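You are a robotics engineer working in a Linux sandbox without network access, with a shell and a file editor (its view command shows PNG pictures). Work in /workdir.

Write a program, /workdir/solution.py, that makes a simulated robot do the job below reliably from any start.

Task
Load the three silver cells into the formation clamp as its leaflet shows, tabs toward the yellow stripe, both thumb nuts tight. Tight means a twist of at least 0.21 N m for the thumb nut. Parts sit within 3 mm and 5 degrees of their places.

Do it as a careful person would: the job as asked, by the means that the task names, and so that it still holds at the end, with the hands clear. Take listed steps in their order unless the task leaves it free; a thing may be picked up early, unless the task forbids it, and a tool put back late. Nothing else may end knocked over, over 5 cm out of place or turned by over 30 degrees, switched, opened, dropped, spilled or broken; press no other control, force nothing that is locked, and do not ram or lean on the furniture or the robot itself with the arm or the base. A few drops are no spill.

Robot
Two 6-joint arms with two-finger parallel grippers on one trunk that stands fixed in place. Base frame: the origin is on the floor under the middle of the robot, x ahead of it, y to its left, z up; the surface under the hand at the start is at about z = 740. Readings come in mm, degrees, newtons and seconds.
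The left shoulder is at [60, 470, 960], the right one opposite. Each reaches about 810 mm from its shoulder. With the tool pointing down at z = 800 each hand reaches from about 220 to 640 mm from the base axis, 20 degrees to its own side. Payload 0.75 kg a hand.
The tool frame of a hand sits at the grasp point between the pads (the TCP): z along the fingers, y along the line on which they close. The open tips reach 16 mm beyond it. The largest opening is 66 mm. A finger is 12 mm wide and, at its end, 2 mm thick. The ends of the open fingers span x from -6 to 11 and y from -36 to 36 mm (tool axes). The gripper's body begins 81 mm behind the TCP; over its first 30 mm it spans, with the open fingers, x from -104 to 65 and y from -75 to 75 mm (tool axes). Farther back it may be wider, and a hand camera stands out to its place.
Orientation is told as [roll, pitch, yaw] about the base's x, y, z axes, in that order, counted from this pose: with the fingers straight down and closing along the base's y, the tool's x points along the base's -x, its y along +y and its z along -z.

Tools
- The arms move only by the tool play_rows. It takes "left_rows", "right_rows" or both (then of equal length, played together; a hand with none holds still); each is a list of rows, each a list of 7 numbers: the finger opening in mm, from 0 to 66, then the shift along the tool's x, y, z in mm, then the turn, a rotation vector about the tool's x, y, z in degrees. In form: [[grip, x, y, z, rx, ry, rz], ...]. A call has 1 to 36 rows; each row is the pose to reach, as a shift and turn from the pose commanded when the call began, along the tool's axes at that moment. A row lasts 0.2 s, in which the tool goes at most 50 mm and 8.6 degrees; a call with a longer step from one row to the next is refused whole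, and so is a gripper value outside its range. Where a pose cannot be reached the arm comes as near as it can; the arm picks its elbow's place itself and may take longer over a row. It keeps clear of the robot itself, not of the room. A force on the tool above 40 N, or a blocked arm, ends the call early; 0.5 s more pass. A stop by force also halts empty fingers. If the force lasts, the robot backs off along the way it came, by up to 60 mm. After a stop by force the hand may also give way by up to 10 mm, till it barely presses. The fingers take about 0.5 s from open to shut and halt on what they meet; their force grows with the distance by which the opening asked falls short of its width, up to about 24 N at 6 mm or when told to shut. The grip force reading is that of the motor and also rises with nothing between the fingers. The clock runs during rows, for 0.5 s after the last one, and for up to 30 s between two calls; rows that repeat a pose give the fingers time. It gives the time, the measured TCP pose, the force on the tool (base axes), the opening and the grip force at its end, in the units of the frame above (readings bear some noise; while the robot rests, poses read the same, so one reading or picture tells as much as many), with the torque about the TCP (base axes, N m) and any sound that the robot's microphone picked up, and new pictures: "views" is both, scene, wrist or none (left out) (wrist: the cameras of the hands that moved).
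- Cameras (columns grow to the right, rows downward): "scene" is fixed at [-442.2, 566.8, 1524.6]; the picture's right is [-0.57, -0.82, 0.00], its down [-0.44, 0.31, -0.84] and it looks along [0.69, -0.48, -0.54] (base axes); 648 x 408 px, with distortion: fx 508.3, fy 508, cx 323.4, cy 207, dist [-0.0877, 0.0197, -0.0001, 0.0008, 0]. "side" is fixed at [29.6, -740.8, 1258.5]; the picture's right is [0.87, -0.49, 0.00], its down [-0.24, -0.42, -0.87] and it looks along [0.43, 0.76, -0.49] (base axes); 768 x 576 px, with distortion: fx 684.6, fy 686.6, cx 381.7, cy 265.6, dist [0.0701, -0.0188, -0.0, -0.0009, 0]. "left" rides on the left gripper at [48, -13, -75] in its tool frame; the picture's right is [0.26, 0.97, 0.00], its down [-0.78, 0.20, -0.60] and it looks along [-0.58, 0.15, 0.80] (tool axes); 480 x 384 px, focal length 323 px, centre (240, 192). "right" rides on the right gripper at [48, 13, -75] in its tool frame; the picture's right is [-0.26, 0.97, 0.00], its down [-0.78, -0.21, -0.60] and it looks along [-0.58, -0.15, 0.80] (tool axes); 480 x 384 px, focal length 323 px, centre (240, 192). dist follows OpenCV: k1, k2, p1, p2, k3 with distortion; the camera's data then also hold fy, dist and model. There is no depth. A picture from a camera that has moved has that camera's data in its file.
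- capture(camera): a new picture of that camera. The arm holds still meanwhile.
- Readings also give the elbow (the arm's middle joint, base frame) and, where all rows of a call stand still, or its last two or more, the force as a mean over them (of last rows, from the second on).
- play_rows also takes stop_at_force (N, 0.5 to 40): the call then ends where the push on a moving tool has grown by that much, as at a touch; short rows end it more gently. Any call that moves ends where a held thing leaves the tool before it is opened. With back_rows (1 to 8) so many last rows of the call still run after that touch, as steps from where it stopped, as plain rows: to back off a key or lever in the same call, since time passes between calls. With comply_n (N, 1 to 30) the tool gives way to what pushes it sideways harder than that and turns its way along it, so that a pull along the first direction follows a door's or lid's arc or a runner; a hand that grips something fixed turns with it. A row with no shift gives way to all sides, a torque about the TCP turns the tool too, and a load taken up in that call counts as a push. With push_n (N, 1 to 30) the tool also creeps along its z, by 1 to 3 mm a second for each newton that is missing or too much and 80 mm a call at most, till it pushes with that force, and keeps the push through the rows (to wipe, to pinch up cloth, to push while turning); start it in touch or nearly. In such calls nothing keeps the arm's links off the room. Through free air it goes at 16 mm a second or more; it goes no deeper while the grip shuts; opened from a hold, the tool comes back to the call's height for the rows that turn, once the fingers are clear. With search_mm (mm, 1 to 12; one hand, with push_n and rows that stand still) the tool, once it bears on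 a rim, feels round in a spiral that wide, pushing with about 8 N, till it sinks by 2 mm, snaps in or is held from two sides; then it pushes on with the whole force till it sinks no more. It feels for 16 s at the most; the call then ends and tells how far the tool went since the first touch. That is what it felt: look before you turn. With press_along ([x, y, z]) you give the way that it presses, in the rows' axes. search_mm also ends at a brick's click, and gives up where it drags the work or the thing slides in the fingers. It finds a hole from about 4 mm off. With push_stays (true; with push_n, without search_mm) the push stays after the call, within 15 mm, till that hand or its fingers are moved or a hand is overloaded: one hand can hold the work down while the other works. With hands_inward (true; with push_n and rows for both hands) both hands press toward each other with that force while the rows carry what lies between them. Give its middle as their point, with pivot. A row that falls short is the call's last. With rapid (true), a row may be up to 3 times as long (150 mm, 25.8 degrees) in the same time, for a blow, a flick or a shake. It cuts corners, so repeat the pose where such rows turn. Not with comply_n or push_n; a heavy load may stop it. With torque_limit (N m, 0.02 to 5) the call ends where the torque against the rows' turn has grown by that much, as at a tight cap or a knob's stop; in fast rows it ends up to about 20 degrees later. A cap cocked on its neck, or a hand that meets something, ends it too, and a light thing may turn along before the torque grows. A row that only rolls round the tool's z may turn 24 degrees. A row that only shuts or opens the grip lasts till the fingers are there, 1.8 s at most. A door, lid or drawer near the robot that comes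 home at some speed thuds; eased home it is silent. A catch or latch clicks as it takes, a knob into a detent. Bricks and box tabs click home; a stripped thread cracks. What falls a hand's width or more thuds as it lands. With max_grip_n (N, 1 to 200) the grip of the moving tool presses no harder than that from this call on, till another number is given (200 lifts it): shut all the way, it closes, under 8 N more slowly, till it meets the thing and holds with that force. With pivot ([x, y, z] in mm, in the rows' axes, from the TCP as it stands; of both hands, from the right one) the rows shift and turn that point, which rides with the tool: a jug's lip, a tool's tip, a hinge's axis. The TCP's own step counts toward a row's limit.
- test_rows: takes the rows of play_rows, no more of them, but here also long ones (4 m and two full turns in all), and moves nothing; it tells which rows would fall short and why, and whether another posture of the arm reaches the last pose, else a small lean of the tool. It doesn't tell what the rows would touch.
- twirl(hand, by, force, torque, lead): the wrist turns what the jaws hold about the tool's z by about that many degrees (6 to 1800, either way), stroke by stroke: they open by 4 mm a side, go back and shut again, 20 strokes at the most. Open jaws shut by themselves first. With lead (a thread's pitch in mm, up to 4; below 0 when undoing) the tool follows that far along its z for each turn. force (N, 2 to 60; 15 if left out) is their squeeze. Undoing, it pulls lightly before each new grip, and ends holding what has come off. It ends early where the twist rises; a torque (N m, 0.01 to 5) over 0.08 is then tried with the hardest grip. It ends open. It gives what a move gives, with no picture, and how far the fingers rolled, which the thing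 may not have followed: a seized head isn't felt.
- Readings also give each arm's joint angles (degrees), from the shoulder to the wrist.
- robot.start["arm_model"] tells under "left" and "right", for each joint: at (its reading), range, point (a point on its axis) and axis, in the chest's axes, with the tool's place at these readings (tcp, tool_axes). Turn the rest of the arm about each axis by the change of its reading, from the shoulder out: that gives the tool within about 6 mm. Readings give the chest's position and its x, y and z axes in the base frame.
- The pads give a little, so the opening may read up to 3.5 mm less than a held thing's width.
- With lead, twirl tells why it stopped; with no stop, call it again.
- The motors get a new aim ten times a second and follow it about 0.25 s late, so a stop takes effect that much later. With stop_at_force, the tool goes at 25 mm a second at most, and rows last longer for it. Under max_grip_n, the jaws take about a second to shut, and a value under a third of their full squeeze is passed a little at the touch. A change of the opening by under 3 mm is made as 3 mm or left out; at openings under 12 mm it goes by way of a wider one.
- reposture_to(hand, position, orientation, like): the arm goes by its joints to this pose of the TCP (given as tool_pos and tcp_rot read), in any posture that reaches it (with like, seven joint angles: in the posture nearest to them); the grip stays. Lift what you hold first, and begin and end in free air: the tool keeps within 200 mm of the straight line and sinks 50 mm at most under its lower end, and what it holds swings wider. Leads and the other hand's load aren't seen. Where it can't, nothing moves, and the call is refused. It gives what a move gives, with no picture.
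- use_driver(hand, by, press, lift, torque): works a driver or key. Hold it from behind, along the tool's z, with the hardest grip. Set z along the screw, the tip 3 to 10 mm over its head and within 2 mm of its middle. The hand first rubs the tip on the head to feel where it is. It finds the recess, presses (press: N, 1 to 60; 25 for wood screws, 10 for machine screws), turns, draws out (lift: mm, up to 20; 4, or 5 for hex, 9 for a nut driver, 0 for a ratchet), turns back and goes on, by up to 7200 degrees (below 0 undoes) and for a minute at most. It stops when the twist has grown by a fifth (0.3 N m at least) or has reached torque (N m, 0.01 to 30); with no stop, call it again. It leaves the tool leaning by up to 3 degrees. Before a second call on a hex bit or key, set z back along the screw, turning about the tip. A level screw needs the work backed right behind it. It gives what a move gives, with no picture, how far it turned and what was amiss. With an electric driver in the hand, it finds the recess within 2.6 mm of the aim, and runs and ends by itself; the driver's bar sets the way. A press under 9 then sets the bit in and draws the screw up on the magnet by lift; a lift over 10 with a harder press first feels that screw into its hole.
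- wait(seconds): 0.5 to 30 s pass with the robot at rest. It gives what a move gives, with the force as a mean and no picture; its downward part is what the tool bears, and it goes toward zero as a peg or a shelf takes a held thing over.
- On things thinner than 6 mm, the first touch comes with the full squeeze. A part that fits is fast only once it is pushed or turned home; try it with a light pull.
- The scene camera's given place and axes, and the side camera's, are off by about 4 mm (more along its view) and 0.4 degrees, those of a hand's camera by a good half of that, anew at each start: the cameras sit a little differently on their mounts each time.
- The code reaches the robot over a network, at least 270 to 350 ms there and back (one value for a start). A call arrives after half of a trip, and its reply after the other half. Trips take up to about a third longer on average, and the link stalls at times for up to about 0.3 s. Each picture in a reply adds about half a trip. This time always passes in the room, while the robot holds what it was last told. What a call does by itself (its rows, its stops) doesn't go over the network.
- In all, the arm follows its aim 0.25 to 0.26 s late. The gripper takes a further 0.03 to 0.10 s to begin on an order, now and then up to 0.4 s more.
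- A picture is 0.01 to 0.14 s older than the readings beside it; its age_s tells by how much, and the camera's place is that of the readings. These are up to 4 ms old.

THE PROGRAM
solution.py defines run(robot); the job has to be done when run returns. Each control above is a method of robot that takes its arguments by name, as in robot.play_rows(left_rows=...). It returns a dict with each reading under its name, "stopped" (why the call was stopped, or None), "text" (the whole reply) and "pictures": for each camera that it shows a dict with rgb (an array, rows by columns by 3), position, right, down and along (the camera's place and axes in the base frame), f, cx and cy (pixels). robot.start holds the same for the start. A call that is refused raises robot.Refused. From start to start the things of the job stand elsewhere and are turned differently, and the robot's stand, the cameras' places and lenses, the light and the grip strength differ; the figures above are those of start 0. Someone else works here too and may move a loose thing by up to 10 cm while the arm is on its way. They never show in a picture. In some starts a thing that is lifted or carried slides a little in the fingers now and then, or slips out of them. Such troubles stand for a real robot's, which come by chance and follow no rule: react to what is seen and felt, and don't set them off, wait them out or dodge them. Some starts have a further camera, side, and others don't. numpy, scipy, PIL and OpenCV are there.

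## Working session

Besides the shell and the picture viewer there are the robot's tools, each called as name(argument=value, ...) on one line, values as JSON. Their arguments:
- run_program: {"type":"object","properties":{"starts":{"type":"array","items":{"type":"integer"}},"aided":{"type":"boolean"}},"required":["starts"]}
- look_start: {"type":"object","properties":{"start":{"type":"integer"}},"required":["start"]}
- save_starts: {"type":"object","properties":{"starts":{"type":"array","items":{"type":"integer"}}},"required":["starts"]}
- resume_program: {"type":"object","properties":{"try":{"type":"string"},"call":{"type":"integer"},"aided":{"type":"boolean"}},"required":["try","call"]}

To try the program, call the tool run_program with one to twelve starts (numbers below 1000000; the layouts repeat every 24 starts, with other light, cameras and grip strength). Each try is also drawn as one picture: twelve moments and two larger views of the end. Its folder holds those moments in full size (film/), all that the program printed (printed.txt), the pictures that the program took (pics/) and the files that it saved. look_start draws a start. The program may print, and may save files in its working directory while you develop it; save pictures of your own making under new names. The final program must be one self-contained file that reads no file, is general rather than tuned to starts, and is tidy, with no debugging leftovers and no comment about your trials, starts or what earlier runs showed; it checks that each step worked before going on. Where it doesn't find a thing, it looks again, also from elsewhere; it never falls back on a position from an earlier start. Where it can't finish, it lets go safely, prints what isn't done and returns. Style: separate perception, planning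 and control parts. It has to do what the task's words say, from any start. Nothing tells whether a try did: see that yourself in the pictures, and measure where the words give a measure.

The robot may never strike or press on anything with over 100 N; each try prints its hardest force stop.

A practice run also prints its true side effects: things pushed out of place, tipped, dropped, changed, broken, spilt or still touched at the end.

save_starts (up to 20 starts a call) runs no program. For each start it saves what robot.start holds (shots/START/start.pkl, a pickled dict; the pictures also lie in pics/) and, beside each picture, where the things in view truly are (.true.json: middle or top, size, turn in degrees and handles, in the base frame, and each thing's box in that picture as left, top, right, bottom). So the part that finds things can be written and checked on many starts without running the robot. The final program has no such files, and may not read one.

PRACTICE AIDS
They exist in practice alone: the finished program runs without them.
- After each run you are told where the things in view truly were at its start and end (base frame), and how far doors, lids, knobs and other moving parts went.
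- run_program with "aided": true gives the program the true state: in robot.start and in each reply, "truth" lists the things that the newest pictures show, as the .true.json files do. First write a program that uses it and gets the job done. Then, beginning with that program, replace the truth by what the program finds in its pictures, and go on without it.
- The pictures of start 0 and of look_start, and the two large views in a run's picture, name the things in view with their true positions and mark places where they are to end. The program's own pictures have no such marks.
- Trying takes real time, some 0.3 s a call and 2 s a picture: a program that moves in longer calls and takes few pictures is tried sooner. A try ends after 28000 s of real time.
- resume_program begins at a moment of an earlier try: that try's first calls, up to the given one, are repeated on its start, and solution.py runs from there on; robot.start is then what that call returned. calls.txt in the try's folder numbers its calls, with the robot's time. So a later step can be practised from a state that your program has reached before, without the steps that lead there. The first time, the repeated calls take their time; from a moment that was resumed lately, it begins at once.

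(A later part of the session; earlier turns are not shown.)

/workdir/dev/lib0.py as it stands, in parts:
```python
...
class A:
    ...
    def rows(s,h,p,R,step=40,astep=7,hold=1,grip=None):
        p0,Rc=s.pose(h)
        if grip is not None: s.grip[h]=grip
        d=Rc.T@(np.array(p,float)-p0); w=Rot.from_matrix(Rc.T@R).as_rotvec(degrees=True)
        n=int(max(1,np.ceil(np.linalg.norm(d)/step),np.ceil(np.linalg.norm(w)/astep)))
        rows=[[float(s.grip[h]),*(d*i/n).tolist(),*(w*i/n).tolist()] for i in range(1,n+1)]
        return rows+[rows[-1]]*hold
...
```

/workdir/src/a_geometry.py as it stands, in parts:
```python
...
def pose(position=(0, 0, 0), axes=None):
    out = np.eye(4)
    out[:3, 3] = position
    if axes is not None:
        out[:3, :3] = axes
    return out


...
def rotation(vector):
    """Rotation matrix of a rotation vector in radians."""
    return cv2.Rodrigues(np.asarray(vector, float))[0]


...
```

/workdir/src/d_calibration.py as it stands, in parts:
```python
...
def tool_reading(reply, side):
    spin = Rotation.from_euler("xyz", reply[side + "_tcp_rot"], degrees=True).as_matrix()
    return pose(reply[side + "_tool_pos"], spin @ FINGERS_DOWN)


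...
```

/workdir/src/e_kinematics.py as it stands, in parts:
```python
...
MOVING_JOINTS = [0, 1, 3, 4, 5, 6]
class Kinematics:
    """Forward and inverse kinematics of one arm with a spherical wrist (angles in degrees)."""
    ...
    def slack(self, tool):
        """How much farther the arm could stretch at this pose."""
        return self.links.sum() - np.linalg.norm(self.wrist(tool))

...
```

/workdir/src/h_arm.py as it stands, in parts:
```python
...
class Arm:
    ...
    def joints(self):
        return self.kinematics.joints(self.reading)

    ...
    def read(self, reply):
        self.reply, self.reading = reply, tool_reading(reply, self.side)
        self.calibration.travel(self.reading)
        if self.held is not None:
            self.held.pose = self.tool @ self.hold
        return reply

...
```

```bash
cd /workdir && cat src/e_kinematics.py src/h_arm.py dev/exp2.py dev/devlog.py
```

```text
# ======================================================================
# Planning: the arms' kinematics
# ======================================================================

MOVING_JOINTS = [0, 1, 3, 4, 5, 6]


class Kinematics:
    """Forward and inverse kinematics of one arm with a spherical wrist (angles in degrees)."""

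    def __init__(self, start, side):
        model = start["arm_model"][side]
        chest = pose(start["chest position"], orthonormal(np.array(start["chest axes"]).T))
        self.limits = np.array(model["range"])[MOVING_JOINTS]
        self.points = apply(chest, np.array(model["point"])[MOVING_JOINTS])
        self.axes = unit(np.array(model["axis"])[MOVING_JOINTS]) @ chest[:3, :3].T
        self.home = chest @ pose(model["tcp"], orthonormal(np.array(model["tool_axes"]).T))
        self.home, self.axes, self.points = self.chain(-np.array(model["at"])[MOVING_JOINTS])
        self.shoulder, elbow, wrist = self.points[[1, 2, 4]]
        self.hand_length = np.linalg.norm(self.home[:3, 3] - wrist)
        self.links = np.linalg.norm([elbow - self.shoulder, wrist - elbow], axis=1)
        self.outward = unit(np.cross(self.axes[1], UP))
        self.slopes = [np.arctan2(link @ UP, link @ self.outward)
                       for link in (elbow - self.shoulder, wrist - elbow)]
        roll, bend = self.axes[3], self.axes[4]
        self.wrist_axes = orthonormal(np.array([roll, bend, np.cross(roll, bend)]).T)

    def chain(self, joints):
        """The tool's pose, and each joint's axis and a point on it."""
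        moved, axes, points = np.eye(4), [], []
        for axis, point, angle in zip(self.axes, self.points, joints):
            axes.append(moved[:3, :3] @ axis)
            points.append(apply(moved, point))
            spin = turn(axis, angle)
            moved = moved @ pose(point - spin @ point, spin)
        return moved @ self.home, np.array(axes), np.array(points)

    def tool(self, joints):
        return self.chain(joints)[0]

    def jacobian(self, joints, point):
        """Nudge of a frame at that point for each radian of each joint."""
        _, axes, points = self.chain(joints)
        return np.vstack([np.cross(axes, point - points).T, axes.T])

    def wrist(self, tool):
        return tool[:3, 3] - self.hand_length * tool[:3, 2] - self.shoulder

    def slack(self, tool):
        """How much farther the arm could stretch at this pose."""
        return self.links.sum() - np.linalg.norm(self.wrist(tool))

    def joints(self, tool):
        """Joint angles for a pose, elbow up; as stretched as can be where it is too far."""
        wrist = self.wrist(tool)
        upper, fore = self.links
        span = np.clip(np.linalg.norm(wrist), 1.0, upper + fore - 1e-3)
        heading = np.arctan2(np.cross(self.outward, wrist) @ self.axes[0], self.outward @ wrist)
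        rise = np.arctan2(wrist[2], np.hypot(wrist[0], wrist[1]))
        lift = np.arccos(np.clip((upper ** 2 + span ** 2 - fore ** 2) / (2 * upper * span), -1, 1))
        dip = np.arccos(np.clip((fore ** 2 + span ** 2 - upper ** 2) / (2 * fore * span), -1, 1))
        shoulder = self.slopes[0] - rise - lift
        arm = np.array([heading, shoulder, self.slopes[1] - rise + dip - shoulder])
        carried = rotation(self.axes[0] * arm[0]) @ rotation(self.axes[1] * (arm[1] + arm[2]))
        rest = self.wrist_axes.T @ carried.T @ tool[:3, :3] @ self.home[:3, :3].T @ self.wrist_axes
        sense = np.sign(self.axes[5] @ self.axes[3])
        hand = [np.arctan2(rest[1, 0], -rest[2, 0]), np.arccos(np.clip(rest[0, 0], -1, 1)),
                sense * np.arctan2(rest[0, 1], rest[0, 2])]
        return np.degrees(np.r_[arm, hand])


# ======================================================================
# Control: moving one arm
# ======================================================================


class Setback(Exception):
    """A step did not work, but may on another attempt."""


class Arm:
    """Moves one hand to true poses, allowing for the friction of its joints."""

    # Degrees by which each joint trails its command, and by which a small step of it scatters.
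    TRAIL = np.array([0.28, 0.8, 0.5, 0.22, 0.35, 0.22])
    SCATTER = np.array([0.06, 0.15, 0.2, 0.1, 0.2, 0.15])

    def __init__(self, robot, side):
        self.robot, self.side = robot, side
        self.sign = 1 if side == "left" else -1
        self.kinematics = Kinematics(robot.start, side)
        self.reply = robot.start
        self.reading = tool_reading(robot.start, side)
        mount = inverse(self.reading) @ camera_reading(robot.start["pictures"][side])
        self.calibration = Calibration(self.kinematics, mount)
        self.lead = np.zeros(6)
        self.grip, self.squeeze = FULL_OPENING, 200
        self.held = self.hold = None

    @property
    def tool(self):
        return self.calibration.true_tool(self.reading)

    @property
    def opening(self):
        return self.reply[self.side + "_gripper_width"]

    @property
    def joints(self):
        return self.kinematics.joints(self.reading)

    def joints_for(self, tool):
        return self.kinematics.joints(self.calibration.reading_for(tool))

    def read(self, reply):
        self.reply, self.reading = reply, tool_reading(reply, self.side)
        self.calibration.travel(self.reading)
        if self.held is not None:
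            self.held.pose = self.tool @ self.hold
        return reply

    def picture(self):
        return self.robot.capture(camera=self.side)["pictures"][self.side]

    def play(self, commands, pressing=False, **options):
        """Commands a series of joint angles, one a row, in a single call.

        self.lead keeps how far each joint's command lies beyond its reading. Unless the hand
        is pressing on something, that can be no more than the joint's friction explains.
        """
        before = self.joints
        origin = inverse(self.kinematics.tool(before + self.lead))
        steps = [origin @ self.kinematics.tool(command) for command in commands]
        rows = [[float(self.grip), *step[:3, 3].tolist(),
                 *np.degrees(rotation_vector(step[:3, :3])).tolist()] for step in steps]
        try:
            reply = self.read(self.robot.play_rows(**{self.side + "_rows": rows}, **options))
        except self.robot.Refused as refusal:
            raise Setback(f"a move was refused: {refusal}") from refusal
        self.lead = commands[-1] - self.joints
        if reply["stopped"] or "out of reach" in reply["text"]:
            self.lead = np.zeros(6)
        elif not pressing:
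            moved = self.joints - before
            self.lead = np.clip(self.lead, -self.TRAIL, self.TRAIL)
            drawn = (np.abs(moved) > 1.5) & (np.abs(moved) < 8)
            self.lead[drawn] = (self.lead + np.sign(moved) * self.TRAIL)[drawn] / 2
        return reply

    def follow(self, route, speed=30.0, **options):
        """Goes through a list of joint angles at up to that many mm a row, easing in and out."""
        route = np.array([self.joints] + list(route))
        tools = [self.kinematics.tool(joints) for joints in route]
        legs = [gap(a, b) for a, b in zip(tools, tools[1:])]
        marks = np.r_[0, np.cumsum([max(mm / speed, degrees / 6.0, 1e-6) for mm, degrees in legs])]
        rows = int(np.ceil(marks[-1])) + 2
        pace = np.minimum(1, np.minimum(np.arange(1, rows + 1), np.arange(rows, 0, -1)) / 2.0)
        stations = np.r_[0, np.cumsum(pace)] * marks[-1] / pace.sum()
        path = np.array([np.interp(stations, marks, column) for column in route.T]).T
        lead, commands = self.lead, []
        for before, here in zip(path, path[1:]):
            lead = np.clip(lead + 4 * (here - before), -self.TRAIL, self.TRAIL)
            commands.append(here + lead)
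        for first in range(0, len(commands), 26):
            reply = self.play(commands[first:first + 26], pressing=first + 26 < len(commands), **options)
            if reply["stopped"] or "out of reach" in reply["text"]:
                raise Setback(f"the {self.side} arm was stopped: {reply['stopped'] or 'out of reach'}")

    def glide(self, tool, speed=12.0, **options):
        """Moves the tool straight to a nearby pose."""
        here = self.tool
        step, pieces = difference(tool, here), 1 + int(gap(tool, here)[0] / 15)
        self.follow([self.joints_for(nudged(here, step * (n + 1) / pieces)) for n in range(pieces)],
                    speed, **options)

    def error(self, frame, target, tolerance):
        """How far a frame that rides with the tool is from its target, in tolerances."""
        return np.linalg.norm(difference(target, self.tool @ frame) / tolerance)

    def trim(self, frame, target, tolerance, **options):
        """One small correction, by those joints whose move helps more than it scatters."""
        here, joints = self.tool @ frame, self.joints
        slopes = np.radians(self.kinematics.jacobian(joints, here[:3, 3])) / tolerance[:, None]
        wanted = difference(target, here) / tolerance
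        risk = (np.linalg.norm(slopes, axis=0) * self.SCATTER) ** 2
        best, best_cost = np.zeros(6), np.inf
        for chosen in itertools.product((False, True), repeat=6):
            used = slopes * chosen
            step = np.linalg.solve(used.T @ used + 0.02 * np.eye(6), used.T @ wanted)
            reversal = 1 + np.abs(np.sign(step) * self.TRAIL - self.lead) / self.TRAIL
            cost = (np.sum((wanted - used @ step) ** 2) + 0.02 * step @ step
                    + 0.35 * (risk * reversal) @ chosen)
            if any(chosen) and cost < best_cost:
                best, best_cost = step, cost
        lead = np.where(np.abs(best) > 1e-6, np.sign(best) * self.TRAIL, self.lead)
        command = joints + best + lead
        start = joints + self.lead
        rows = 2 + int(np.abs(best).max() / 1.5)
        return self.play([start + (command - start) * (n + 1) / rows for n in range(rows)], **options)

    def settle(self, frame, target, tolerance, attempts=14):
        """Corrects until a frame that rides with the tool is at its target; tells if it got there."""
        for _ in range(attempts):
            if self.error(frame, target, tolerance) <= 1:
                return True
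            self.trim(frame, target, tolerance)
        return self.error(frame, target, tolerance) <= 1

    def set_grip(self, opening, squeeze=200, rows=3, pressing=False):
        self.grip = float(np.clip(opening, 0, FULL_OPENING))
        options = {} if squeeze == self.squeeze else {"max_grip_n": squeeze}
        self.squeeze = squeeze
        self.play([self.joints + self.lead] * rows, pressing, **options)


def tolerances(across, height, tilt, yaw):
    return np.r_[across, across, height, np.radians([tilt, tilt, yaw])]


def tool_axes(yaw,lean_dir=0,lean=0):
    return turn([np.sin(np.radians(lean_dir)),-np.cos(np.radians(lean_dir)),0],lean)@turn(UP,yaw)@FINGERS_DOWN
def run(robot):
    rng=np.random.default_rng(0); L=Arm(robot,'left'); a=Arm(robot,'right')
    L.follow([L.joints_for(pose([300,380,1000],tool_axes(0)))])
    out=open('exp.txt','w')
    for p,R in(([485,-42,880],tool_axes(90,90,9)),([485,-42,880],tool_axes(-90,90,14)),([380,-200,880],tool_axes(90,90,0))):
      for i in range(6):
        T=pose(np.array(p)+rng.normal(0,2,3),R); a.follow([a.joints_for(raised(pose(rng.normal(0,10,3)*[1,1,0]-[20,20,0])@T,30))]); a.glide(raised(T,12)); a.glide(T)
        F=pose(PINCH); tol=tolerances(.5,1.5,1.5,.4); s='slack %.0f: '%a.kinematics.slack(T)
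        for k in range(14):
            d=difference(a.tool@F,T@F); s+='(%.1f %.1f %.1f %.1f) '%(*d[:3],np.degrees(d[5]))
            if a.error(F,T@F,tol)<=1: break
            a.trim(F,T@F,tol)
        s+='\n   down: '
        for k in range(1,5):
            a.trim(F,raised(T@F,-2.5*k),tolerances(.4,.7,1.5,.4)); d=difference(a.tool@F,raised(T@F,-2.5*k)); s+='(%.1f %.1f %.1f %.1f) '%(*d[:3],np.degrees(d[5]))
        print(s,file=out)
import pickle as _pickle, time as _time
class _Logged:
    def __init__(s,r): s._r=r; s.start=r.start; s.Refused=r.Refused; s.log=[('start',{},s._strip(r.start))]
    def _strip(s,d):
        d=dict(d); d['pictures']={c:{k:v for k,v in p.items() if k!='rgb'} for c,p in d.get('pictures',{}).items()}; return d
    def __getattr__(s,n):
        def call(**kw):
            try: res=getattr(s._r,n)(**kw)
            except s.Refused as e: s.log.append((n,kw,{'refused':str(e)})); raise
            s.log.append((n,kw,s._strip(res))); return res
        return call
_run=run
def run(robot):
    r=_Logged(robot); globals()['ROBOT']=r
    try: _run(r)
    finally: _pickle.dump(r.log,open('calls.pkl','wb')); print('cpu %.0f'%_time.process_time())
```

```bash
cd /workdir && cat runs/008_start11/exp.txt | cut -c1-400 | head -40; cat dev/t10.py; cat dev/exp1.py; cat dev/lib0.py
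```

```text
slack 13: (-0.2 0.9 -12.6 0.1) (-0.2 -1.7 -2.9 0.3) (0.7 1.4 2.7 0.2) (-0.3 -0.6 0.1 -0.1) (-0.4 -0.6 2.3 -0.0) (1.2 1.2 5.8 0.0) (1.5 0.0 0.1 -0.1) (-0.3 -1.1 -5.8 -0.1) (-1.2 -0.1 0.3 -0.1) (-0.5 0.6 6.0 -0.0) (2.1 1.0 0.2 -0.3) (-0.4 -1.1 -3.9 -0.2) (-1.1 -0.5 -0.9 0.1) (0.1 0.6 1.0 0.1) 
   down: (1.3 0.9 -1.9 -0.1) (-2.2 -1.6 0.0 0.0) (-0.6 1.5 3.3 0.3) (-0.1 -0.4 -3.7 0.0) 
slack 10: (-2.4 -2.8 -15.7 0.1) (-1.0 -0.2 7.5 0.3) (3.2 0.4 5.9 -0.1) (0.0 -1.3 -2.4 0.1) (-2.1 -0.4 1.0 0.3) (0.8 1.8 8.2 0.2) (1.7 0.2 0.1 -0.0) (1.1 -0.2 -0.1 -0.3) (-1.0 -1.0 -1.3 -0.2) (0.6 1.0 1.4 -0.1) (-2.9 -1.0 -9.5 0.2) (-1.4 -0.8 -2.9 0.2) (0.8 -0.4 -0.6 0.1) (0.5 1.1 1.1 0.0) 
   down: (0.3 -2.2 1.5 -0.0) (-0.0 0.9 2.1 -0.1) (-0.0 0.9 1.2 -0.1) (0.6 0.7 1.4 -0.1) 
slack 17: (-2.8 -0.9 -2.1 0.2) (0.6 0.3 0.1 0.1) (0.6 0.2 0.9 0.1) (-1.4 -1.9 -1.0 0.1) (0.7 -0.1 4.0 0.1) (-0.0 -0.4 -0.2 -0.1) 
   down: (-0.5 1.0 0.2 -0.0) (-0.8 -0.1 -3.2 -0.1) (1.4 -0.8 -0.5 -0.2) (0.3 -0.4 -3.4 -0.2) 
slack 11: (1.2 2.1 -4.9 0.1) (0.5 -0.4 0.4 0.1) (-1.1 -1.4 0.1 0.2) (-0.3 0.4 -0.6 -0.2) (0.4 -0.4 5.2 -0.1) (0.2 1.0 3.7 0.0) (0.4 1.1 0.5 0.2) (-0.7 -1.3 -2.9 0.3) (-0.0 -0.1 1.2 -0.0) 
   down: (0.3 1.0 -1.6 -0.2) (0.4 -1.8 -0.9 -0.3) (0.8 0.9 -2.0 0.0) (-1.1 -0.3 0.4 0.3) 
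slack 12: (1.0 -0.8 -11.1 -0.5) (-2.0 -1.3 -6.3 -0.2) (0.7 1.4 3.7 0.2) (0.2 -0.6 2.9 0.1) (-0.8 -0.7 -3.4 -0.2) (-0.7 -0.0 4.8 -0.2) (0.2 0.5 4.6 -0.0) (-0.6 -0.4 4.4 0.3) (0.1 -0.4 0.9 0.3) (-0.3 0.4 0.9 0.1) (0.4 1.4 1.2 -0.0) (0.9 -0.3 0.5 -0.4) (-1.5 -1.7 -3.8 -0.3) (1.2 1.0 2.5 0.1) 
   down: (-0.4 -0.4 2.5 0.1) (1.1 1.3 4.4 -0.0) (-0.2 -0.4 -3.2 -0.3) (-0.4 -1.3 1.2 -0.2) 
slack 15: (1.8 0.8 -1.6 -0.4) (-0.8 0.7 -2.2 -0.3) (0.3 -0.3 -0.5 0.1) (-1.9 -0.7 0.3 0.3) (1.7 1.2 3.8 0.2) (1.5 -0.1 2.2 -0.3) (1.2 0.2 2.7 -0.2) (-1.1 0.8 -1.1 -0.1) (-1.3 -0.1 -2.1 -0.1) (-0.5 -1.8 0.4 0.3) (-0.5 0.3 -0.6 0.3) (-0.6 0.1 -0.2 0.3) (-0.0 0.4 -0.3 -0.0) 
   down: (-0.1 -1.9 -0.9 -0.3) (-0.8 -1.2 -1.3 -0.3) (0.4 0.2 -0.2 -0.3) (1.8 1.6 -0.2 0.5) 
slack 26: (2.8 2.1 3.2 -0.4) (0.0 -0.6 -5.0 0.1) (-0.1 -0.7 -0.3 0.1) (-0.3 -0.7 -0.1 0.1) (-1.4 -1.0 0.4 0.2) (1.6 1.3 1.9 0.1) (0.6 0.7 1.7 0.0) (-0.0 0.4 1.7 -0.0) (-1.9 0.5 1.3 -0.0) (-1.4 0.6 -0.4 0.1) (0.8 0.9 -0.9 0.1) (-0.2 -1.4 -1.5 0.1) (-0.5 -0.8 -0.4 -0.3) (-0.3 0.0 0.3 -0.2) 
   down: (2.0 2.3 2.5 -0.3) (-1.3 -0.5 -1.2 0.4) (-1.1 -0.9 -3.4 0.4) (1.9 0.1 -0.6 0.0) 
slack 22: (0.9 1.0 -1.7 -0.1) (-1.4 -0.2 -3.5 -0.2) (-1.4 -1.1 -2.0 0.0) (1.8 -0.6 3.8 0.1) (1.8 1.0 3.0 0.0) (-0.7 0.2 1.4 0.1) (-2.1 -2.2 -2.9 0.2) (1.3 0.6 -3.7 0.2) (-0.1 -0.5 -2.6 -0.0) (-0.9 -1.3 -1.5 -0.1) (0.7 1.4 0.7 -0.3) (-0.4 0.5 -0.1 0.2) (-0.0 -2.3 0.0 0.1) (0.9 1.1 1.7 -0.2) 
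   down: (0.3 -0.2 -0.7 -0.1) (2.0 -1.6 -0.0 0.0) (-0.7 -0.6 1.2 -0.0) (-0.0 0.1 -2.9 -0.1) 
slack 20: (0.7 1.8 -1.2 -0.1) (0.8 -0.8 -2.1 -0.0) (-0.3 -1.2 -6.6 -0.5) (-1.1 -2.0 -2.2 -0.4) (1.4 1.0 6.1 0.1) (-2.2 -1.7 -1.3 0.2) (1.1 0.3 -4.5 -0.0) (-2.3 -2.4 -3.0 0.2) (1.0 0.7 5.7 0.2) (0.8 0.3 0.8 0.1) (0.0 -0.3 -1.7 0.0) (0.8 0.2 2.7 -0.2) (0.4 1.2 -1.3 -0.3) (-1.3 -0.5 -1.4 -0.2) 
   down: (0.9 0.4 1.4 -0.2) (-0.2 -0.1 -2.2 -0.1) (-0.2 -0.1 0.3 -0.1) (-2.9 -2.0 -4.3 0.3) 
slack 26: (-1.1 -0.1 -4.7 -0.1) (0.7 0.4 -1.2 -0.1) (-0.3 -0.5 0.2 -0.1) (-0.7 -1.2 3.3 -0.0) (-0.6 1.4 -0.5 0.2) (1.0 0.2 -1.7 0.2) (-0.2 0.4 1.7 0.3) (0.5 0.6 0.9 -0.1) (-1.0 -2.0 0.6 -0.1) (2.2 1.3 4.0 -0.3) (-1.0 -0.7 -2.7 -0.3) (-2.4 -0.6 1.5 0.2) (1.9 2.0 5.7 0.3) (0.5 0.3 1.8 0.3) 
   down: (-1.6 -1.3 -0.8 -0.0) (-1.1 -0.7 -2.1 -0.1) (0.3 0.7 -1.9 -0.3) (1.1 -0.6 0.3 -0.0) 
slack 26: (-0.2 -0.5 -2.2 -0.2) (1.0 -2.1 0.6 -0.2) (0.1 -0.1 2.0 -0.2) (-0.1 0.4 -0.1 0.1) 
   down: (-0.2 -1.1 -3.2 0.2) (-0.5 0.6 -1.8 0.1) (1.6 0.7 0.2 -0.1) (0.3 0.5 1.8 0.0) 
slack 20: (-0.5 -1.2 -1.3 0.1) (-1.4 -0.6 -6.1 -0.1) (-1.2 -1.1 -2.0 -0.0) (1.0 0.1 4.4 0.0) (0.9 1.2 -0.6 0.0) (-0.1 -1.6 -4.2 0.0) (0.7 -0.8 0.2 0.0) (0.2 -0.0 3.2 0.0) (-0.6 0.4 -0.7 -0.1) (-0.7 -0.4 -2.0 -0.1) (1.5 -0.2 -2.2 -0.1) (-1.1 -2.1 -0.7 -0.0) (0.5 0.8 -1.2 -0.3) (-2.0 -1.4 0.6 0.1) 
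   down: (0.8 1.4 1.8 -0.0) (-0.3 -0.7 -1.4 0.0) (0.1 -0.4 -1.7 0.1) (0.4 -0.0 2.0 0.2) 
slack 169: (2.1 1.0 0.6 -0.1) (-2.9 -1.7 -1.2 -0.2) (-1.7 -1.5 -1.3 -0.0) (1.5 0.9 1.7 0.1) (-0.8 -0.3 -1.3 -0.0) (-1.5 0.6 1.7 -0.1) (1.5 1.1 0.4 0.1) (-0.4 -0.6 -1.4 0.2) (-0.8 -1.4 0.3 0.2) (0.5 1.6 1.0 -0.4) (2.2 1.8 1.4 -0.2) (-1.5 -2.2 -1.7 -0.1) (0.2 1.0 -0.6 -0.1) (0.3 0.3 0.9 0.3) 
   down: (-1.5 -1.7 -1.4 0.3) (-0.0 -0.1 -2.1 -0.1) (-0.0 -0.0 -0.0 -0.1) (0.1 1.2 -0.6 -0.3) 
slack 168: (0.0 0.1 -1.3 0.2) 
   down: (-1.2 -0.8 -1.7 0.2) (-0.4 -0.9 -3.2 -0.3) (1.0 0.7 -0.7 -0.3) (-0.0 1.0 -1.7 -0.3) 
slack 171: (-0.2 -0.1 0.0 -0.1) 
   down: (-0.9 -0.5 -0.9 -0.1) (0.4 0.6 -1.1 -0.1) (0.8 1.2 -1.0 -0.2) (-1.2 0.0 -1.0 -0.2) 
slack 169: (1.9 0.1 -1.1 0.1) (-0.6 -1.6 -3.5 0.0) (-0.5 -1.7 2.0 0.0) (1.1 0.2 -0.9 -0.0) (-1.3 -1.7 -2.8 -0.1) (-0.3 0.6 0.4 -0.2) (-0.5 1.1 0.6 -0.1) (0.5 -0.0 1.1 0.3) (0.1 0.6 -2.4 -0.0) (-1.0 -1.7 -1.3 0.1) (0.4 0.1 1.1 -0.0) (-0.7 0.0 -0.9 -0.1) (1.9 1.0 2.8 0.1) (0.6 -0.5 0.5 0.1) 
   down: (-0.3 1.3 -1.5 -0.5) (-0.4 0.5 -1.7 0.2) (-0.1 0.7 0.5 0.3) (0.5 -0.2 -0.1 0.2) 
slack 172: (2.2 1.3 -0.2 -0.2) (-1.9 -0.9 -1.6 -0.1) (-0.6 -0.8 -0.6 0.1) (1.4 1.1 0.9 0.1) (-0.6 -0.5 1.0 0.1) (-0.8 -1.6 0.9 0.0) (1.1 0.2 1.4 -0.0) (1.6 0.1 0.0 -0.0) (-1.2 -1.7 -2.5 -0.1) (0.7 1.1 2.0 -0.2) (-0.3 0.1 -1.4 -0.2) (-1.8 -1.7 -0.9 -0.1) (2.2 1.5 2.7 0.3) (-1.8 -0.8 -0.8 0.2) 
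   down: (-0.4 1.2 -0.5 -0.1) (-0.1 0.7 -0.9 -0.1) (-0.6 -1.3 -2.3 -0.0) (0.9 0.1 -0.1 -0.0) 
slack 172: (0.3 0.6 -1.9 -0.0) (-0.2 -0.7 1.3 0.1) (-0.8 -1.0 1.4 0.0) (-0.4 1.0 -1.9 0.0) (-0.0 0.5 -2.1 0.1) (0.3 0.0 -2.1 -0.0) (0.4 -0.7 -1.4 -0.2) (-0.3 -0.3 -0.5 -0.3) (1.1 1.3 2.5 -0.0) (-0.6 -0.9 -0.4 0.5) (0.3 -0.5 -1.3 0.5) (0.1 0.9 -1.4 -0.2) (-1.0 -1.0 0.8 -0.3) (1.5 -0.1 2.7 -0.1) 
   down: (-2.0 -0.2 -1.8 0.2) (0.2 0.3 -0.7 0.2) (1.5 0.5 0.3 -0.1) (-1.8 0.1 -1.3 -0.3) 
from t7 import *
K={h:Kinematics(L[0][1],h) for h in('left','right')}
for h in K:
    A=[]
    for tag,r in L:
        if r.get('hand')==h and 'cmd' in r and h in r.get('pictures',{}):
            a=tp(r,h); b=K[h].tool(np.array(r[h+'_joint angles'])[MOVING_JOINTS]); c=nomcam(r['pictures'][h])@inverse(mount(h))
            A.append([difference(x,y)*[1,1,1,57.3,57.3,57.3] for x,y in((a,b),(a,c),(b,c))])
    A=np.array(A); print(h,'tool-jnt',A[:,0].std(0).round(2),'tool-cam',A[:,1].std(0).round(2),'jnt-cam',A[:,2].std(0).round(2))
    print((inverse(a)@nomcam(p))[:3].round(4) if 0 else np.mean([(inverse(tp(r,h))@nomcam(r['pictures'][h]))[:3] for tag,r in L if r.get('hand')==h and 'cmd' in r and h in r.get('pictures',{})],0).round(4).tolist())
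for s in range(5):
    st=pickle.load(open(f'shots/{s}/start.pkl','rb')); print([(inverse(tp(st,h))@nomcam(st['pictures'][h]))[:3,3].round(1).tolist() for h in K],[st['pictures'][h]['f'] for h in K])
# colours
C={}
for s in range(24):
  for h in('left','right'):
    st=pickle.load(open(f'shots/{s}/start.pkl','rb')); p=st['pictures'][h]; v=View(p,np.eye(4),boardcol(p),None)
    for t in json.load(open(f'shots/{s}/pics/000_{h}.true.json'))['things'] if (json:=__import__('json')) else 0:
        if 'box' in t and t['name'] in('thumb nut','die spring','work t-shirt'):
            x0,y0,x1,y1=t['box']; m=cv2.erode((v.paint('yellow')>.9).astype(np.uint8),np.ones((3,3)))[y0:y1,x0:x1]>0
            if m.sum()>30: C.setdefault(t['name'],[]).append([np.median(a[y0:y1,x0:x1][m]) for a in(v.red,v.blue,v.light,v.red/-v.blue)])
for k,a in C.items(): print(k,len(a),np.percentile(a,[0,10,50,90,100],axis=0).T.round(2).tolist())
P={**pics('runs/004_start11'),**pics('runs/005_start11')}
ims=[cv2.resize(P[t][1]['rgb'][y:y+90,x:x+90,::-1].copy(),None,fx=4,fy=4,interpolation=cv2.INTER_CUBIC) for t,x,y in(('spr0',195,170),('nut0',205,170),('nut1',200,150),('spr1',195,150))]
for s,n in((0,0),(5,0),(10,0),(14,0),(17,0),(17,1),(22,0),(8,0)):
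    T=[t for t in json.load(open(f'shots/{s}/pics/000_side.true.json'))['things']+json.load(open(f'shots/{s}/pics/000_right.true.json'))['things'] if t['name']=='thumb nut' and t['tilt']>20]
    for cam in('side','right'):
        T=[t for t in json.load(open(f'shots/{s}/pics/000_{cam}.true.json'))['things'] if t['name']=='thumb nut' and t['tilt']>20 and 'box' in t]
        if len(T)>n:
            x0,y0,x1,y1=T[n]['box']; im=cv2.imread(f'shots/{s}/pics/000_{cam}.png'); ims.append(cv2.resize(cv2.getRectSubPix(im,(60,60),((x0+x1)/2,(y0+y1)/2)),None,fx=6,fy=6,interpolation=cv2.INTER_CUBIC)); break
mont(ims,4)
import pickle
def tp(r,h): return pose(r[h+'_tool_pos'],Rotation.from_euler('xyz',r[h+'_tcp_rot'],degrees=True).as_matrix()@FINGERS_DOWN)
def tool_axes(yaw,lean_dir=0,lean=0):
    return turn([np.sin(np.radians(lean_dir)),-np.cos(np.radians(lean_dir)),0],lean)@turn(UP,yaw)@FINGERS_DOWN
LOG=[]
class A:
    def __init__(s,robot):
        s.r=robot; s.cmd={h:tp(robot.start,h) for h in('left','right')}; s.grip={'left':66,'right':66}; s.K={h:Kinematics(robot.start,h) for h in s.cmd}
        LOG.append(('start',dict(robot.start)))
    def go(s,h,T,tag='',hold=1,grip=None,step=40,**kw):
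        if grip is not None: s.grip[h]=grip
        rel=inverse(s.cmd[h])@T; d=rel[:3,3]; w=np.degrees(rotation_vector(rel[:3,:3]))
        n=int(max(1,np.ceil(np.linalg.norm(d)/step),np.ceil(np.linalg.norm(w)/7)))
        rows=[[float(s.grip[h]),*(d*i/n).tolist(),*(w*i/n).tolist()] for i in range(1,n+1)]
        res=dict(s.r.play_rows(**{h+'_rows':rows+[rows[-1]]*hold},**kw)); s.cmd[h]=T; res['cmd']=T; res['hand']=h
        if res['stopped'] or 'out of reach' in res['text']: print(tag,res['stopped'],[l for l in res['text'].split('\n') if 'reach' in l])
        LOG.append((tag,res)); return res
    def cap(s,c,tag):
        res={**LOG[-1][1],**s.r.capture(camera=c)}; res.pop('cmd',None); LOG.append((tag,res))
    def save(s): pickle.dump(LOG,open('log.pkl','wb'))
import numpy as np, pickle, cv2, time
from scipy.spatial.transform import Rotation as Rot
R0=np.diag([-1.,1.,-1.])
def rpy2R(r): return Rot.from_euler('xyz',r,degrees=True).as_matrix()@R0
def R2rpy(R): return Rot.from_matrix(R@R0).as_euler('xyz',degrees=True)
LOG=[]
class A:
    def __init__(s,robot): s.r=robot; s.last=dict(robot.start); s.grip={'left':66,'right':66}
    def note(s,tag,res):
        s.last.update({k:v for k,v in res.items()})
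        LOG.append((tag,res)); return res
    def pose(s,h): return np.array(s.last[h+'_tool_pos'],float),rpy2R(s.last[h+'_tcp_rot'])
    def rows(s,h,p,R,step=40,astep=7,hold=1,grip=None):
        p0,Rc=s.pose(h)
        if grip is not None: s.grip[h]=grip
        d=Rc.T@(np.array(p,float)-p0); w=Rot.from_matrix(Rc.T@R).as_rotvec(degrees=True)
        n=int(max(1,np.ceil(np.linalg.norm(d)/step),np.ceil(np.linalg.norm(w)/astep)))
        rows=[[float(s.grip[h]),*(d*i/n).tolist(),*(w*i/n).tolist()] for i in range(1,n+1)]
        return rows+[rows[-1]]*hold
    def go(s,h,p,rpy,tag='',step=40,astep=7,hold=1,grip=None,**kw):
        R=rpy2R(rpy) if np.ndim(rpy)==1 else rpy
        res=s.r.play_rows(**{h+'_rows':s.rows(h,p,R,step,astep,hold,grip)},**kw)
        s.note(tag,res)
        print(tag,h,np.round(p,1),'->',res[h+'_tool_pos'],res[h+'_tcp_rot'],'F',res[h+'_wrist_force'],'w',res[h+'_gripper_width'],res['stopped'])
        return res
    def cap(s,c,tag=''):
        res=s.r.capture(camera=c); res=dict(res); 
        for k,v in s.last.items():
            if k not in res: res[k]=v
        LOG.append((tag,res)); return res['pictures'][c]
    def save(s): pickle.dump(LOG,open('log.pkl','wb'))
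```

```bash
cd /workdir && cat > dev/u1.py <<'EOF'
import sys,pickle,glob
exec(''.join(open(f).read() for f in sorted(glob.glob('/workdir/src/*.py'))))
np.set_printoptions(suppress=True,linewidth=200,precision=2)
L=pickle.load(open('/workdir/runs/008_start11/calls.pkl','rb'))
st=L[0][2]; h='right'; K=Kinematics(st,h)
cmd=tool_reading(st,h); rows=[]
for n,kw,r in L[1:]:
    if h+'_rows' not in kw: continue
    row=kw[h+'_rows'][-1]; cmd=cmd@pose(row[1:4],rotation(np.radians(row[4:])))
    q=K.joints(tool_reading(r,h)); qr=np.array(r[h+'_joint angles'])[MOVING_JOINTS]; qc=K.joints(cmd)
    rows.append((len(kw[h+'_rows']),qc,q,qr,K.slack(cmd),r['time_s']))
for i in list(range(1,45))+list(range(240,270)):
    n,qc,q,qr,s,t=rows[i]; print(i,n,'%.0f'%s,'dcmd',qc-rows[i-1][1],'dq',qr-rows[i-1][3],'lag',qc-qr)
print(L[5][2]['text'])
EOF
python3 dev/u1.py
```

```text
1 5 10 dcmd [  1.14  11.73 -18.72  -0.77   7.47   1.49] dq [  0.6  12.3 -19.8  -0.6   7.8   0.9] lag [ 0.28 -0.82  1.65 -0.23 -0.9   0.02]
2 3 14 dcmd [-0.14 -1.58  4.27  0.47 -3.67 -0.59] dq [ 0.   0.5  2.6  0.2 -2.6 -0.1] lag [ 0.14 -2.9   3.32  0.05 -1.97 -0.48]
3 3 15 dcmd [ 0.   -1.68  0.9  -0.62  0.04  0.02] dq [ 0.  -1.9  1.9 -0.4 -0.6 -0.3] lag [ 0.15 -2.68  2.32 -0.17 -1.33 -0.16]
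4 2 14 dcmd [ 0.   -0.05 -0.78  0.49 -0.05  0.44] dq [ 0.1 -0.7  0.2  0.4 -0.7  0. ] lag [ 0.05 -2.03  1.34 -0.08 -0.68  0.29]
5 2 14 dcmd [-0.    1.13 -0.02 -0.48  0.29  0.27] dq [ 0.   0.   0.6 -0.2  0.   0.4] lag [ 0.05 -0.91  0.72 -0.36 -0.4   0.15]
6 2 14 dcmd [ 0.   -0.   -0.12 -0.   -0.   -0.  ] dq [ 0.   0.  -0.3  0.   0.4  0. ] lag [ 0.05 -0.91  0.9  -0.36 -0.8   0.15]
7 2 13 dcmd [-0.    0.4  -0.58 -0.   -0.01 -0.  ] dq [ 0.   0.2 -1.2  0.   0.4  0. ] lag [ 0.05 -0.71  1.52 -0.36 -1.21  0.15]
8 2 14 dcmd [-0.    0.43  0.71  0.    0.02  0.  ] dq [ 0.   0.5  0.1 -0.3 -0.2  0. ] lag [ 0.04 -0.78  2.14 -0.05 -0.99  0.15]
9 2 14 dcmd [-0.    0.01  0.22  0.45  0.01 -0.  ] dq [ 0.   0.3  0.6  0.2 -0.1  0. ] lag [ 0.04 -1.08  1.76  0.19 -0.88  0.15]
10 2 14 dcmd [ 0.   -1.69 -0.01  0.16  0.01 -0.  ] dq [ 0.  -0.8  0.3  0.3  0.   0. ] lag [ 0.04 -1.97  1.45  0.05 -0.87  0.15]
11 2 14 dcmd [ 0.    0.    0.   -0.51 -0.46  0.01] dq [ 0.  -0.3 -0.5  0.   0.3  0. ] lag [ 0.04 -1.67  1.95 -0.46 -1.63  0.15]
12 2 14 dcmd [-0.01  1.8  -0.16 -0.21 -0.15  0.01] dq [ 0.   0.3  0.6 -0.4 -1.2  0.2] lag [ 0.04 -0.16  1.19 -0.26 -0.58 -0.03]
13 2 14 dcmd [-0.    0.   -0.    0.4   0.59 -0.43] dq [ 0.   0.5 -0.2  0.   0.8  0. ] lag [ 0.04 -0.66  1.39  0.14 -0.78 -0.47]
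14 2 14 dcmd [ 0.   -1.53  0.03  0.15 -0.01 -0.2 ] dq [ 0.  -0.3  0.   0.3  0.2 -0.4] lag [ 0.04 -1.89  1.43 -0.02 -1.   -0.26]
15 2 14 dcmd [ 0.   0.   0.   0.  -0.5 -0. ] dq [ 0.  -0.4  0.4  0.  -0.7 -0.1] lag [ 0.04 -1.49  1.03 -0.01 -0.8  -0.16]
16 2 14 dcmd [ 0.   -0.    0.   -0.48 -0.    0.42] dq [ 0.  -0.1 -0.7 -0.3  0.5  0.4] lag [ 0.04 -1.39  1.73 -0.2  -1.3  -0.15]
17 3 16 dcmd [-0.    0.06  1.58  0.52 -1.11 -0.53] dq [ 0.   0.2  1.6  0.1 -1.7 -0.2] lag [ 0.04 -1.53  1.7   0.22 -0.71 -0.48]
18 2 16 dcmd [-0.   -0.   -0.   -0.    0.93  0.  ] dq [ 0.  -0.1  0.2  0.1  1.  -0.1] lag [ 0.04 -1.43  1.5   0.12 -0.79 -0.38]
19 2 17 dcmd [-0.    0.03  0.98  0.   -1.64 -0.15] dq [ 0.   0.  -0.1  0.3 -0.8 -0.2] lag [ 0.04 -1.41  2.59 -0.18 -1.63 -0.33]
20 2 19 dcmd [-0.    0.05  0.97 -0.44 -0.91  0.45] dq [ 0.   0.1  1.6 -0.4 -1.6  0. ] lag [ 0.04 -1.45  1.96 -0.22 -0.94  0.13]
21 4 47 dcmd [  0.46 -13.32  17.03   0.8   -3.72  -0.61] dq [  0.2 -13.   17.6   0.5  -3.8  -0.1] lag [ 0.3  -1.78  1.38  0.07 -0.86 -0.38]
22 6 9 dcmd [ -0.88  15.98 -25.34  -0.58  10.33   1.11] dq [ -0.2  15.1 -25.9  -0.2  11.2   0.8] lag [-0.38 -0.9   1.94 -0.3  -1.73 -0.07]
23 4 13 dcmd [-0.06 -0.58  3.19  0.29 -3.06 -0.71] dq [-0.1  0.1  4.8  0.  -4.7 -0.6] lag [-0.35 -1.57  0.33 -0.02 -0.09 -0.18]
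24 3 12 dcmd [-0.   -2.29 -0.05  0.36  0.03  0.18] dq [-0.1 -1.5 -1.2  0.3  1.2 -0.1] lag [-0.25 -2.37  1.48  0.04 -1.26  0.1 ]
25 3 14 dcmd [-0.    0.05  1.34 -0.48 -1.58  0.01] dq [-0.2  0.   0.4  0.  -1.2  0. ] lag [-0.05 -2.32  2.42 -0.44 -1.64  0.11]
26 2 15 dcmd [-0.    0.06  0.99  0.95 -0.31 -0.6 ] dq [ 0.  -0.2  1.9  0.3 -1.  -0.3] lag [-0.05 -2.06  1.51  0.21 -0.95 -0.19]
27 2 15 dcmd [-0.   -0.63  0.05  0.25 -0.02 -0.01] dq [ 0.  -0.2 -0.4  0.5  0.7 -0.1] lag [-0.05 -2.49  1.96 -0.04 -1.67 -0.1 ]
28 2 15 dcmd [ 0.   -0.    0.   -0.44 -0.53  0.34] dq [ 0.  -0.6 -0.1  0.  -0.6  0. ] lag [-0.05 -1.89  2.06 -0.48 -1.6   0.25]
29 2 15 dcmd [-0.01  1.93 -0.14 -0.21  0.07  0.22] dq [ 0.   0.1  1.4 -0.5 -1.3  0.1] lag [-0.06 -0.05  0.52 -0.19 -0.24  0.37]
30 2 15 dcmd [-0.   -0.   -0.    0.48  0.39 -0.  ] dq [0.  0.  0.  0.1 0.3 0.2] lag [-0.06 -0.05  0.52  0.18 -0.15  0.17]
31 2 15 dcmd [-0.    0.   -0.    0.24  0.2  -0.45] dq [ 0.   0.3 -0.3  0.2  0.6  0. ] lag [-0.06 -0.35  0.82  0.22 -0.55 -0.28]
32 2 14 dcmd [ 0.   -0.01 -0.57  0.   -0.01 -0.19] dq [ 0.   0.4 -1.3  0.1  0.5  0. ] lag [-0.06 -0.76  1.55  0.12 -1.06 -0.47]
33 2 15 dcmd [-0.    0.02  0.75 -0.    0.02 -0.12] dq [ 0.   0.4  1.3  0.2 -0.4 -0.4] lag [-0.06 -1.14  1.   -0.08 -0.63 -0.19]
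34 2 15 dcmd [ 0.   -1.19 -0.33 -0.41 -0.01  0.37] dq [ 0.  -0.2 -1.  -0.3  0.7  0.1] lag [-0.06 -2.12  1.66 -0.19 -1.34  0.08]
35 2 15 dcmd [ 0.   -0.27  0.01 -0.13 -0.29  0.13] dq [ 0.   0.  -0.4 -0.3 -0.1  0.2] lag [-0.06 -2.4   2.07 -0.02 -1.54  0.02]
36 2 15 dcmd [-0.   -0.    0.    0.51  0.    0.08] dq [ 0.   0.  -0.2  0.4  0.   0.1] lag [-0.06 -2.4   2.27  0.09 -1.53 -0.01]
37 2 15 dcmd [-0.    0.01  0.25 -0.38  0.01  0.01] dq [ 0.  -0.3  1.   0.1 -0.8  0. ] lag [-0.06 -2.08  1.52 -0.39 -0.72  0.  ]
38 3 15 dcmd [ 0.75 -0.    0.   -1.6   0.18  0.49] dq [ 0.4 -0.1 -0.1 -1.9  0.7  0.4] lag [ 0.29 -1.98  1.62 -0.09 -1.24  0.1 ]
39 2 15 dcmd [-0.    1.59 -0.01  0.81 -0.57 -0.01] dq [ 0.   0.5 -0.5  0.6 -0.3  0. ] lag [ 0.29 -0.9   2.11  0.12 -1.51  0.08]
40 2 15 dcmd [-0.    0.43 -0.02 -0.55  0.01  0.01] dq [ 0.   0.3  0.   0.  -0.1  0. ] lag [ 0.29 -0.76  2.1  -0.43 -1.41  0.09]
41 2 15 dcmd [-0.    0.35 -0.01 -0.18  0.    0.  ] dq [ 0.   0.3  0.  -0.1 -0.2  0. ] lag [ 0.29 -0.71  2.09 -0.5  -1.2   0.1 ]
42 4 50 dcmd [  0.28 -16.53  21.15   0.81  -5.72  -0.89] dq [  0.2 -15.5  22.1   0.3  -6.6  -0.4] lag [ 0.37 -1.74  1.14  0.01 -0.32 -0.39]
43 6 16 dcmd [ -0.01  13.71 -20.13  -0.13   8.24   1.05] dq [  0.2  12.5 -20.2  -0.2   8.6   0.8] lag [ 0.16 -0.53  1.21  0.08 -0.68 -0.14]
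44 4 20 dcmd [-0.56  0.33  2.74  0.14 -2.79 -0.68] dq [-0.1  0.3  2.2  0.2 -2.2 -0.4] lag [-0.3  -0.5   1.75  0.02 -1.28 -0.43]
240 2 170 dcmd [ 0.   -0.   -0.   -0.59  0.64  0.  ] dq [ 0.  -0.2  0.  -0.2  0.2 -0.4] lag [ 0.16 -0.77  0.11 -0.44  0.16 -0.08]
241 2 170 dcmd [-0.    1.58 -0.01 -0.01  0.    0.42] dq [ 0.   0.3  0.  -0.2  0.1  0. ] lag [ 0.16  0.51  0.1  -0.25  0.06  0.34]
242 2 170 dcmd [-0.   -0.    0.    0.28 -0.    0.38] dq [0.  0.4 0.  0.  0.3 0.2] lag [ 0.16  0.11  0.1   0.03 -0.24  0.52]
243 2 170 dcmd [-0.    0.61 -0.    0.1  -0.98  0.26] dq [ 0.   0.4  0.   0.  -0.7  0.4] lag [ 0.16  0.33  0.1   0.13 -0.52  0.38]
244 2 170 dcmd [-0.    0.   -0.   -0.    0.   -0.32] dq [ 0.1  0.1 -0.1  0.  -0.1  0. ] lag [ 0.06  0.23  0.2   0.13 -0.42  0.06]
245 2 170 dcmd [-0.    0.66 -0.    0.   -0.37 -0.1 ] dq [ 0.   0.4  0.   0.4 -0.4  0. ] lag [ 0.05  0.49  0.19 -0.27 -0.38 -0.04]
246 4 194 dcmd [  0.69 -10.75   6.55   0.52   3.28  -0.02] dq [ 0.4 -9.7  6.3  0.3  2.7  0. ] lag [ 0.35 -0.55  0.44 -0.05  0.2  -0.06]
247 6 162 dcmd [ 0.12  9.06 -8.51 -0.44 -0.04  0.55] dq [ 0.1  8.  -7.7  0.   0.2  0. ] lag [ 0.37  0.5  -0.37 -0.49 -0.04  0.49]
248 4 170 dcmd [-0.1   0.98  2.05 -0.15 -2.62  0.15] dq [ 0.   1.1  1.1 -0.2 -2.3  0.1] lag [ 0.27  0.39  0.58 -0.44 -0.36  0.55]
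249 2 170 dcmd [-0.    0.31 -0.    0.   -0.    0.19] dq [ 0.   0.1  0.5  0.  -0.4  0. ] lag [ 0.27  0.6   0.08 -0.44  0.04  0.74]
250 2 170 dcmd [-0.    0.11 -0.   -0.01 -0.91  0.2 ] dq [ 0.   0.5  0.  -0.2 -0.5  0.6] lag [ 0.27  0.21  0.08 -0.25 -0.38  0.33]
251 2 170 dcmd [-0.    0.   -0.    0.29 -0.25 -0.42] dq [ 0.1  0.   0.   0.  -0.4  0. ] lag [ 0.17  0.21  0.08  0.04 -0.23 -0.08]
252 2 170 dcmd [-0.    0.77 -0.    0.    0.   -0.27] dq [ 0.   0.5  0.   0.3 -0.2 -0.2] lag [ 0.17  0.48  0.08 -0.26 -0.03 -0.15]
253 4 186 dcmd [-2.89 -9.83  4.2   0.07  4.78 -2.85] dq [-2.7 -8.8  4.   0.2  4.9 -3. ] lag [-0.02 -0.56  0.28 -0.38 -0.14 -0.  ]
254 6 165 dcmd [ 3.02  6.95 -5.43 -0.24 -1.92  2.96] dq [ 2.5  6.3 -5.  -0.3 -1.6  2.1] lag [ 0.5   0.1  -0.14 -0.32 -0.47  0.86]
255 3 174 dcmd [ 0.02  0.81  2.21 -0.01 -1.94  0.44] dq [ 0.1  0.5  1.4 -0.1 -1.8  0.7] lag [ 0.42  0.4   0.66 -0.23 -0.61  0.59]
256 2 174 dcmd [-0.    0.4  -0.    0.   -0.21 -0.  ] dq [ 0.   0.2  0.4  0.  -0.6  0.1] lag [ 0.42  0.6   0.26 -0.22 -0.21  0.49]
257 2 174 dcmd [-0.    0.23 -0.   -0.01 -0.79  0.  ] dq [ 0.   0.4  0.   0.  -0.7  0. ] lag [ 0.42  0.43  0.26 -0.23 -0.31  0.49]
258 2 174 dcmd [-0.    0.36 -0.    0.    0.   -0.  ] dq [ 0.1  0.3  0.1  0.  -0.3  0.1] lag [ 0.31  0.49  0.16 -0.23 -0.01  0.39]
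259 2 174 dcmd [-0.    0.32 -0.   -0.27  0.35 -0.18] dq [0.  0.3 0.  0.1 0.3 0. ] lag [ 0.31  0.51  0.15 -0.6   0.04  0.21]
260 4 193 dcmd [  0.75 -10.05   5.16   0.24   3.43   0.81] dq [ 0.9 -8.5  4.8 -0.2  3.5  1. ] lag [ 0.17 -1.04  0.51 -0.16 -0.02  0.02]
261 6 164 dcmd [-1.25  8.41 -7.68  0.27 -1.05 -1.39] dq [-0.6  6.8 -6.7  0.  -0.8 -0.9] lag [-0.49  0.57 -0.47  0.11 -0.27 -0.47]
262 4 171 dcmd [-0.47  1.16  1.76  0.28 -1.97 -0.49] dq [-0.8  1.2  1.   0.6 -2.2 -1.1] lag [-0.16  0.53  0.29 -0.21 -0.04  0.14]
263 2 171 dcmd [ 0.4  -0.    0.   -0.    0.82  0.26] dq [0.  0.3 0.  0.1 0.5 0. ] lag [ 0.24  0.23  0.29 -0.31  0.28  0.4 ]
264 2 171 dcmd [ 0.12 -1.86  0.   -0.   -0.    0.11] dq [ 0.  -0.7  0.1  0.   0.4  0. ] lag [ 0.36 -0.93  0.19 -0.31 -0.12  0.5 ]
265 2 171 dcmd [ 0.12  1.74 -0.    0.   -0.8   0.12] dq [ 0.   0.3  0.   0.1 -1.   0.1] lag [ 0.49  0.51  0.19 -0.41  0.08  0.53]
266 2 171 dcmd [ 0.07  0.   -0.    0.    0.55 -0.  ] dq [0.1 0.2 0.1 0.  0.7 0.1] lag [ 0.46  0.31  0.09 -0.41 -0.07  0.43]
267 2 171 dcmd [ 0.07 -1.63  0.   -0.01 -0.62  0.01] dq [ 0.1 -0.4  0.   0.1 -0.4  0.2] lag [ 0.43 -0.92  0.09 -0.52 -0.29  0.23]
268 2 171 dcmd [ 0.    0.    0.   -0.22  0.    0.  ] dq [ 0.  -0.1  0.  -0.1 -0.1  0. ] lag [ 0.43 -0.82  0.09 -0.65 -0.19  0.23]
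269 2 171 dcmd [ 0.    0.    0.   -0.36  0.    0.  ] dq [ 0.2  0.  -0.1 -0.8  0.2  0. ] lag [ 0.23 -0.82  0.19 -0.2  -0.38  0.23]
time_s: 12.5
left_tool_pos: [300.6, 379.3, 1000.5]
left_tcp_rot: [-0.6, -0.3, -0.1]
left_wrist_force: [4.8, -3.1, 0.7]
left_wrist_torque: [0.09, 0.06, 0.12]
left_gripper_width: 65.9
left_grip_force: 0.0
left_joint angles: [20.3, -18.4, 0.0, 120.5, 0.5, 77.4, 20.0]
left_elbow: [24.0, 483.0, 1262.8]
right_tool_pos: [485.0, -43.8, 878.4]
right_tcp_rot: [0.0, -8.4, 90.3]
right_wrist_force: [16.8, 14.5, -1.3]
right_wrist_torque: [-0.03, 0.14, 0.03]
right_gripper_width: 65.9
right_grip_force: 0.2
right_joint angles: [43.0, 56.0, 0.0, 34.5, 6.2, 83.9, -47.7]
right_elbow: [266.0, -278.1, 1077.9]
right joints allow a turn about the tool's z of: [220.0, -120.0]
chest position: [0.1, -0.1, 960.1]
chest axes: [[1.0, 0.0, 0.0], [0.0, 1.0, 0.0], [0.0, 0.0, 1.0]]
```

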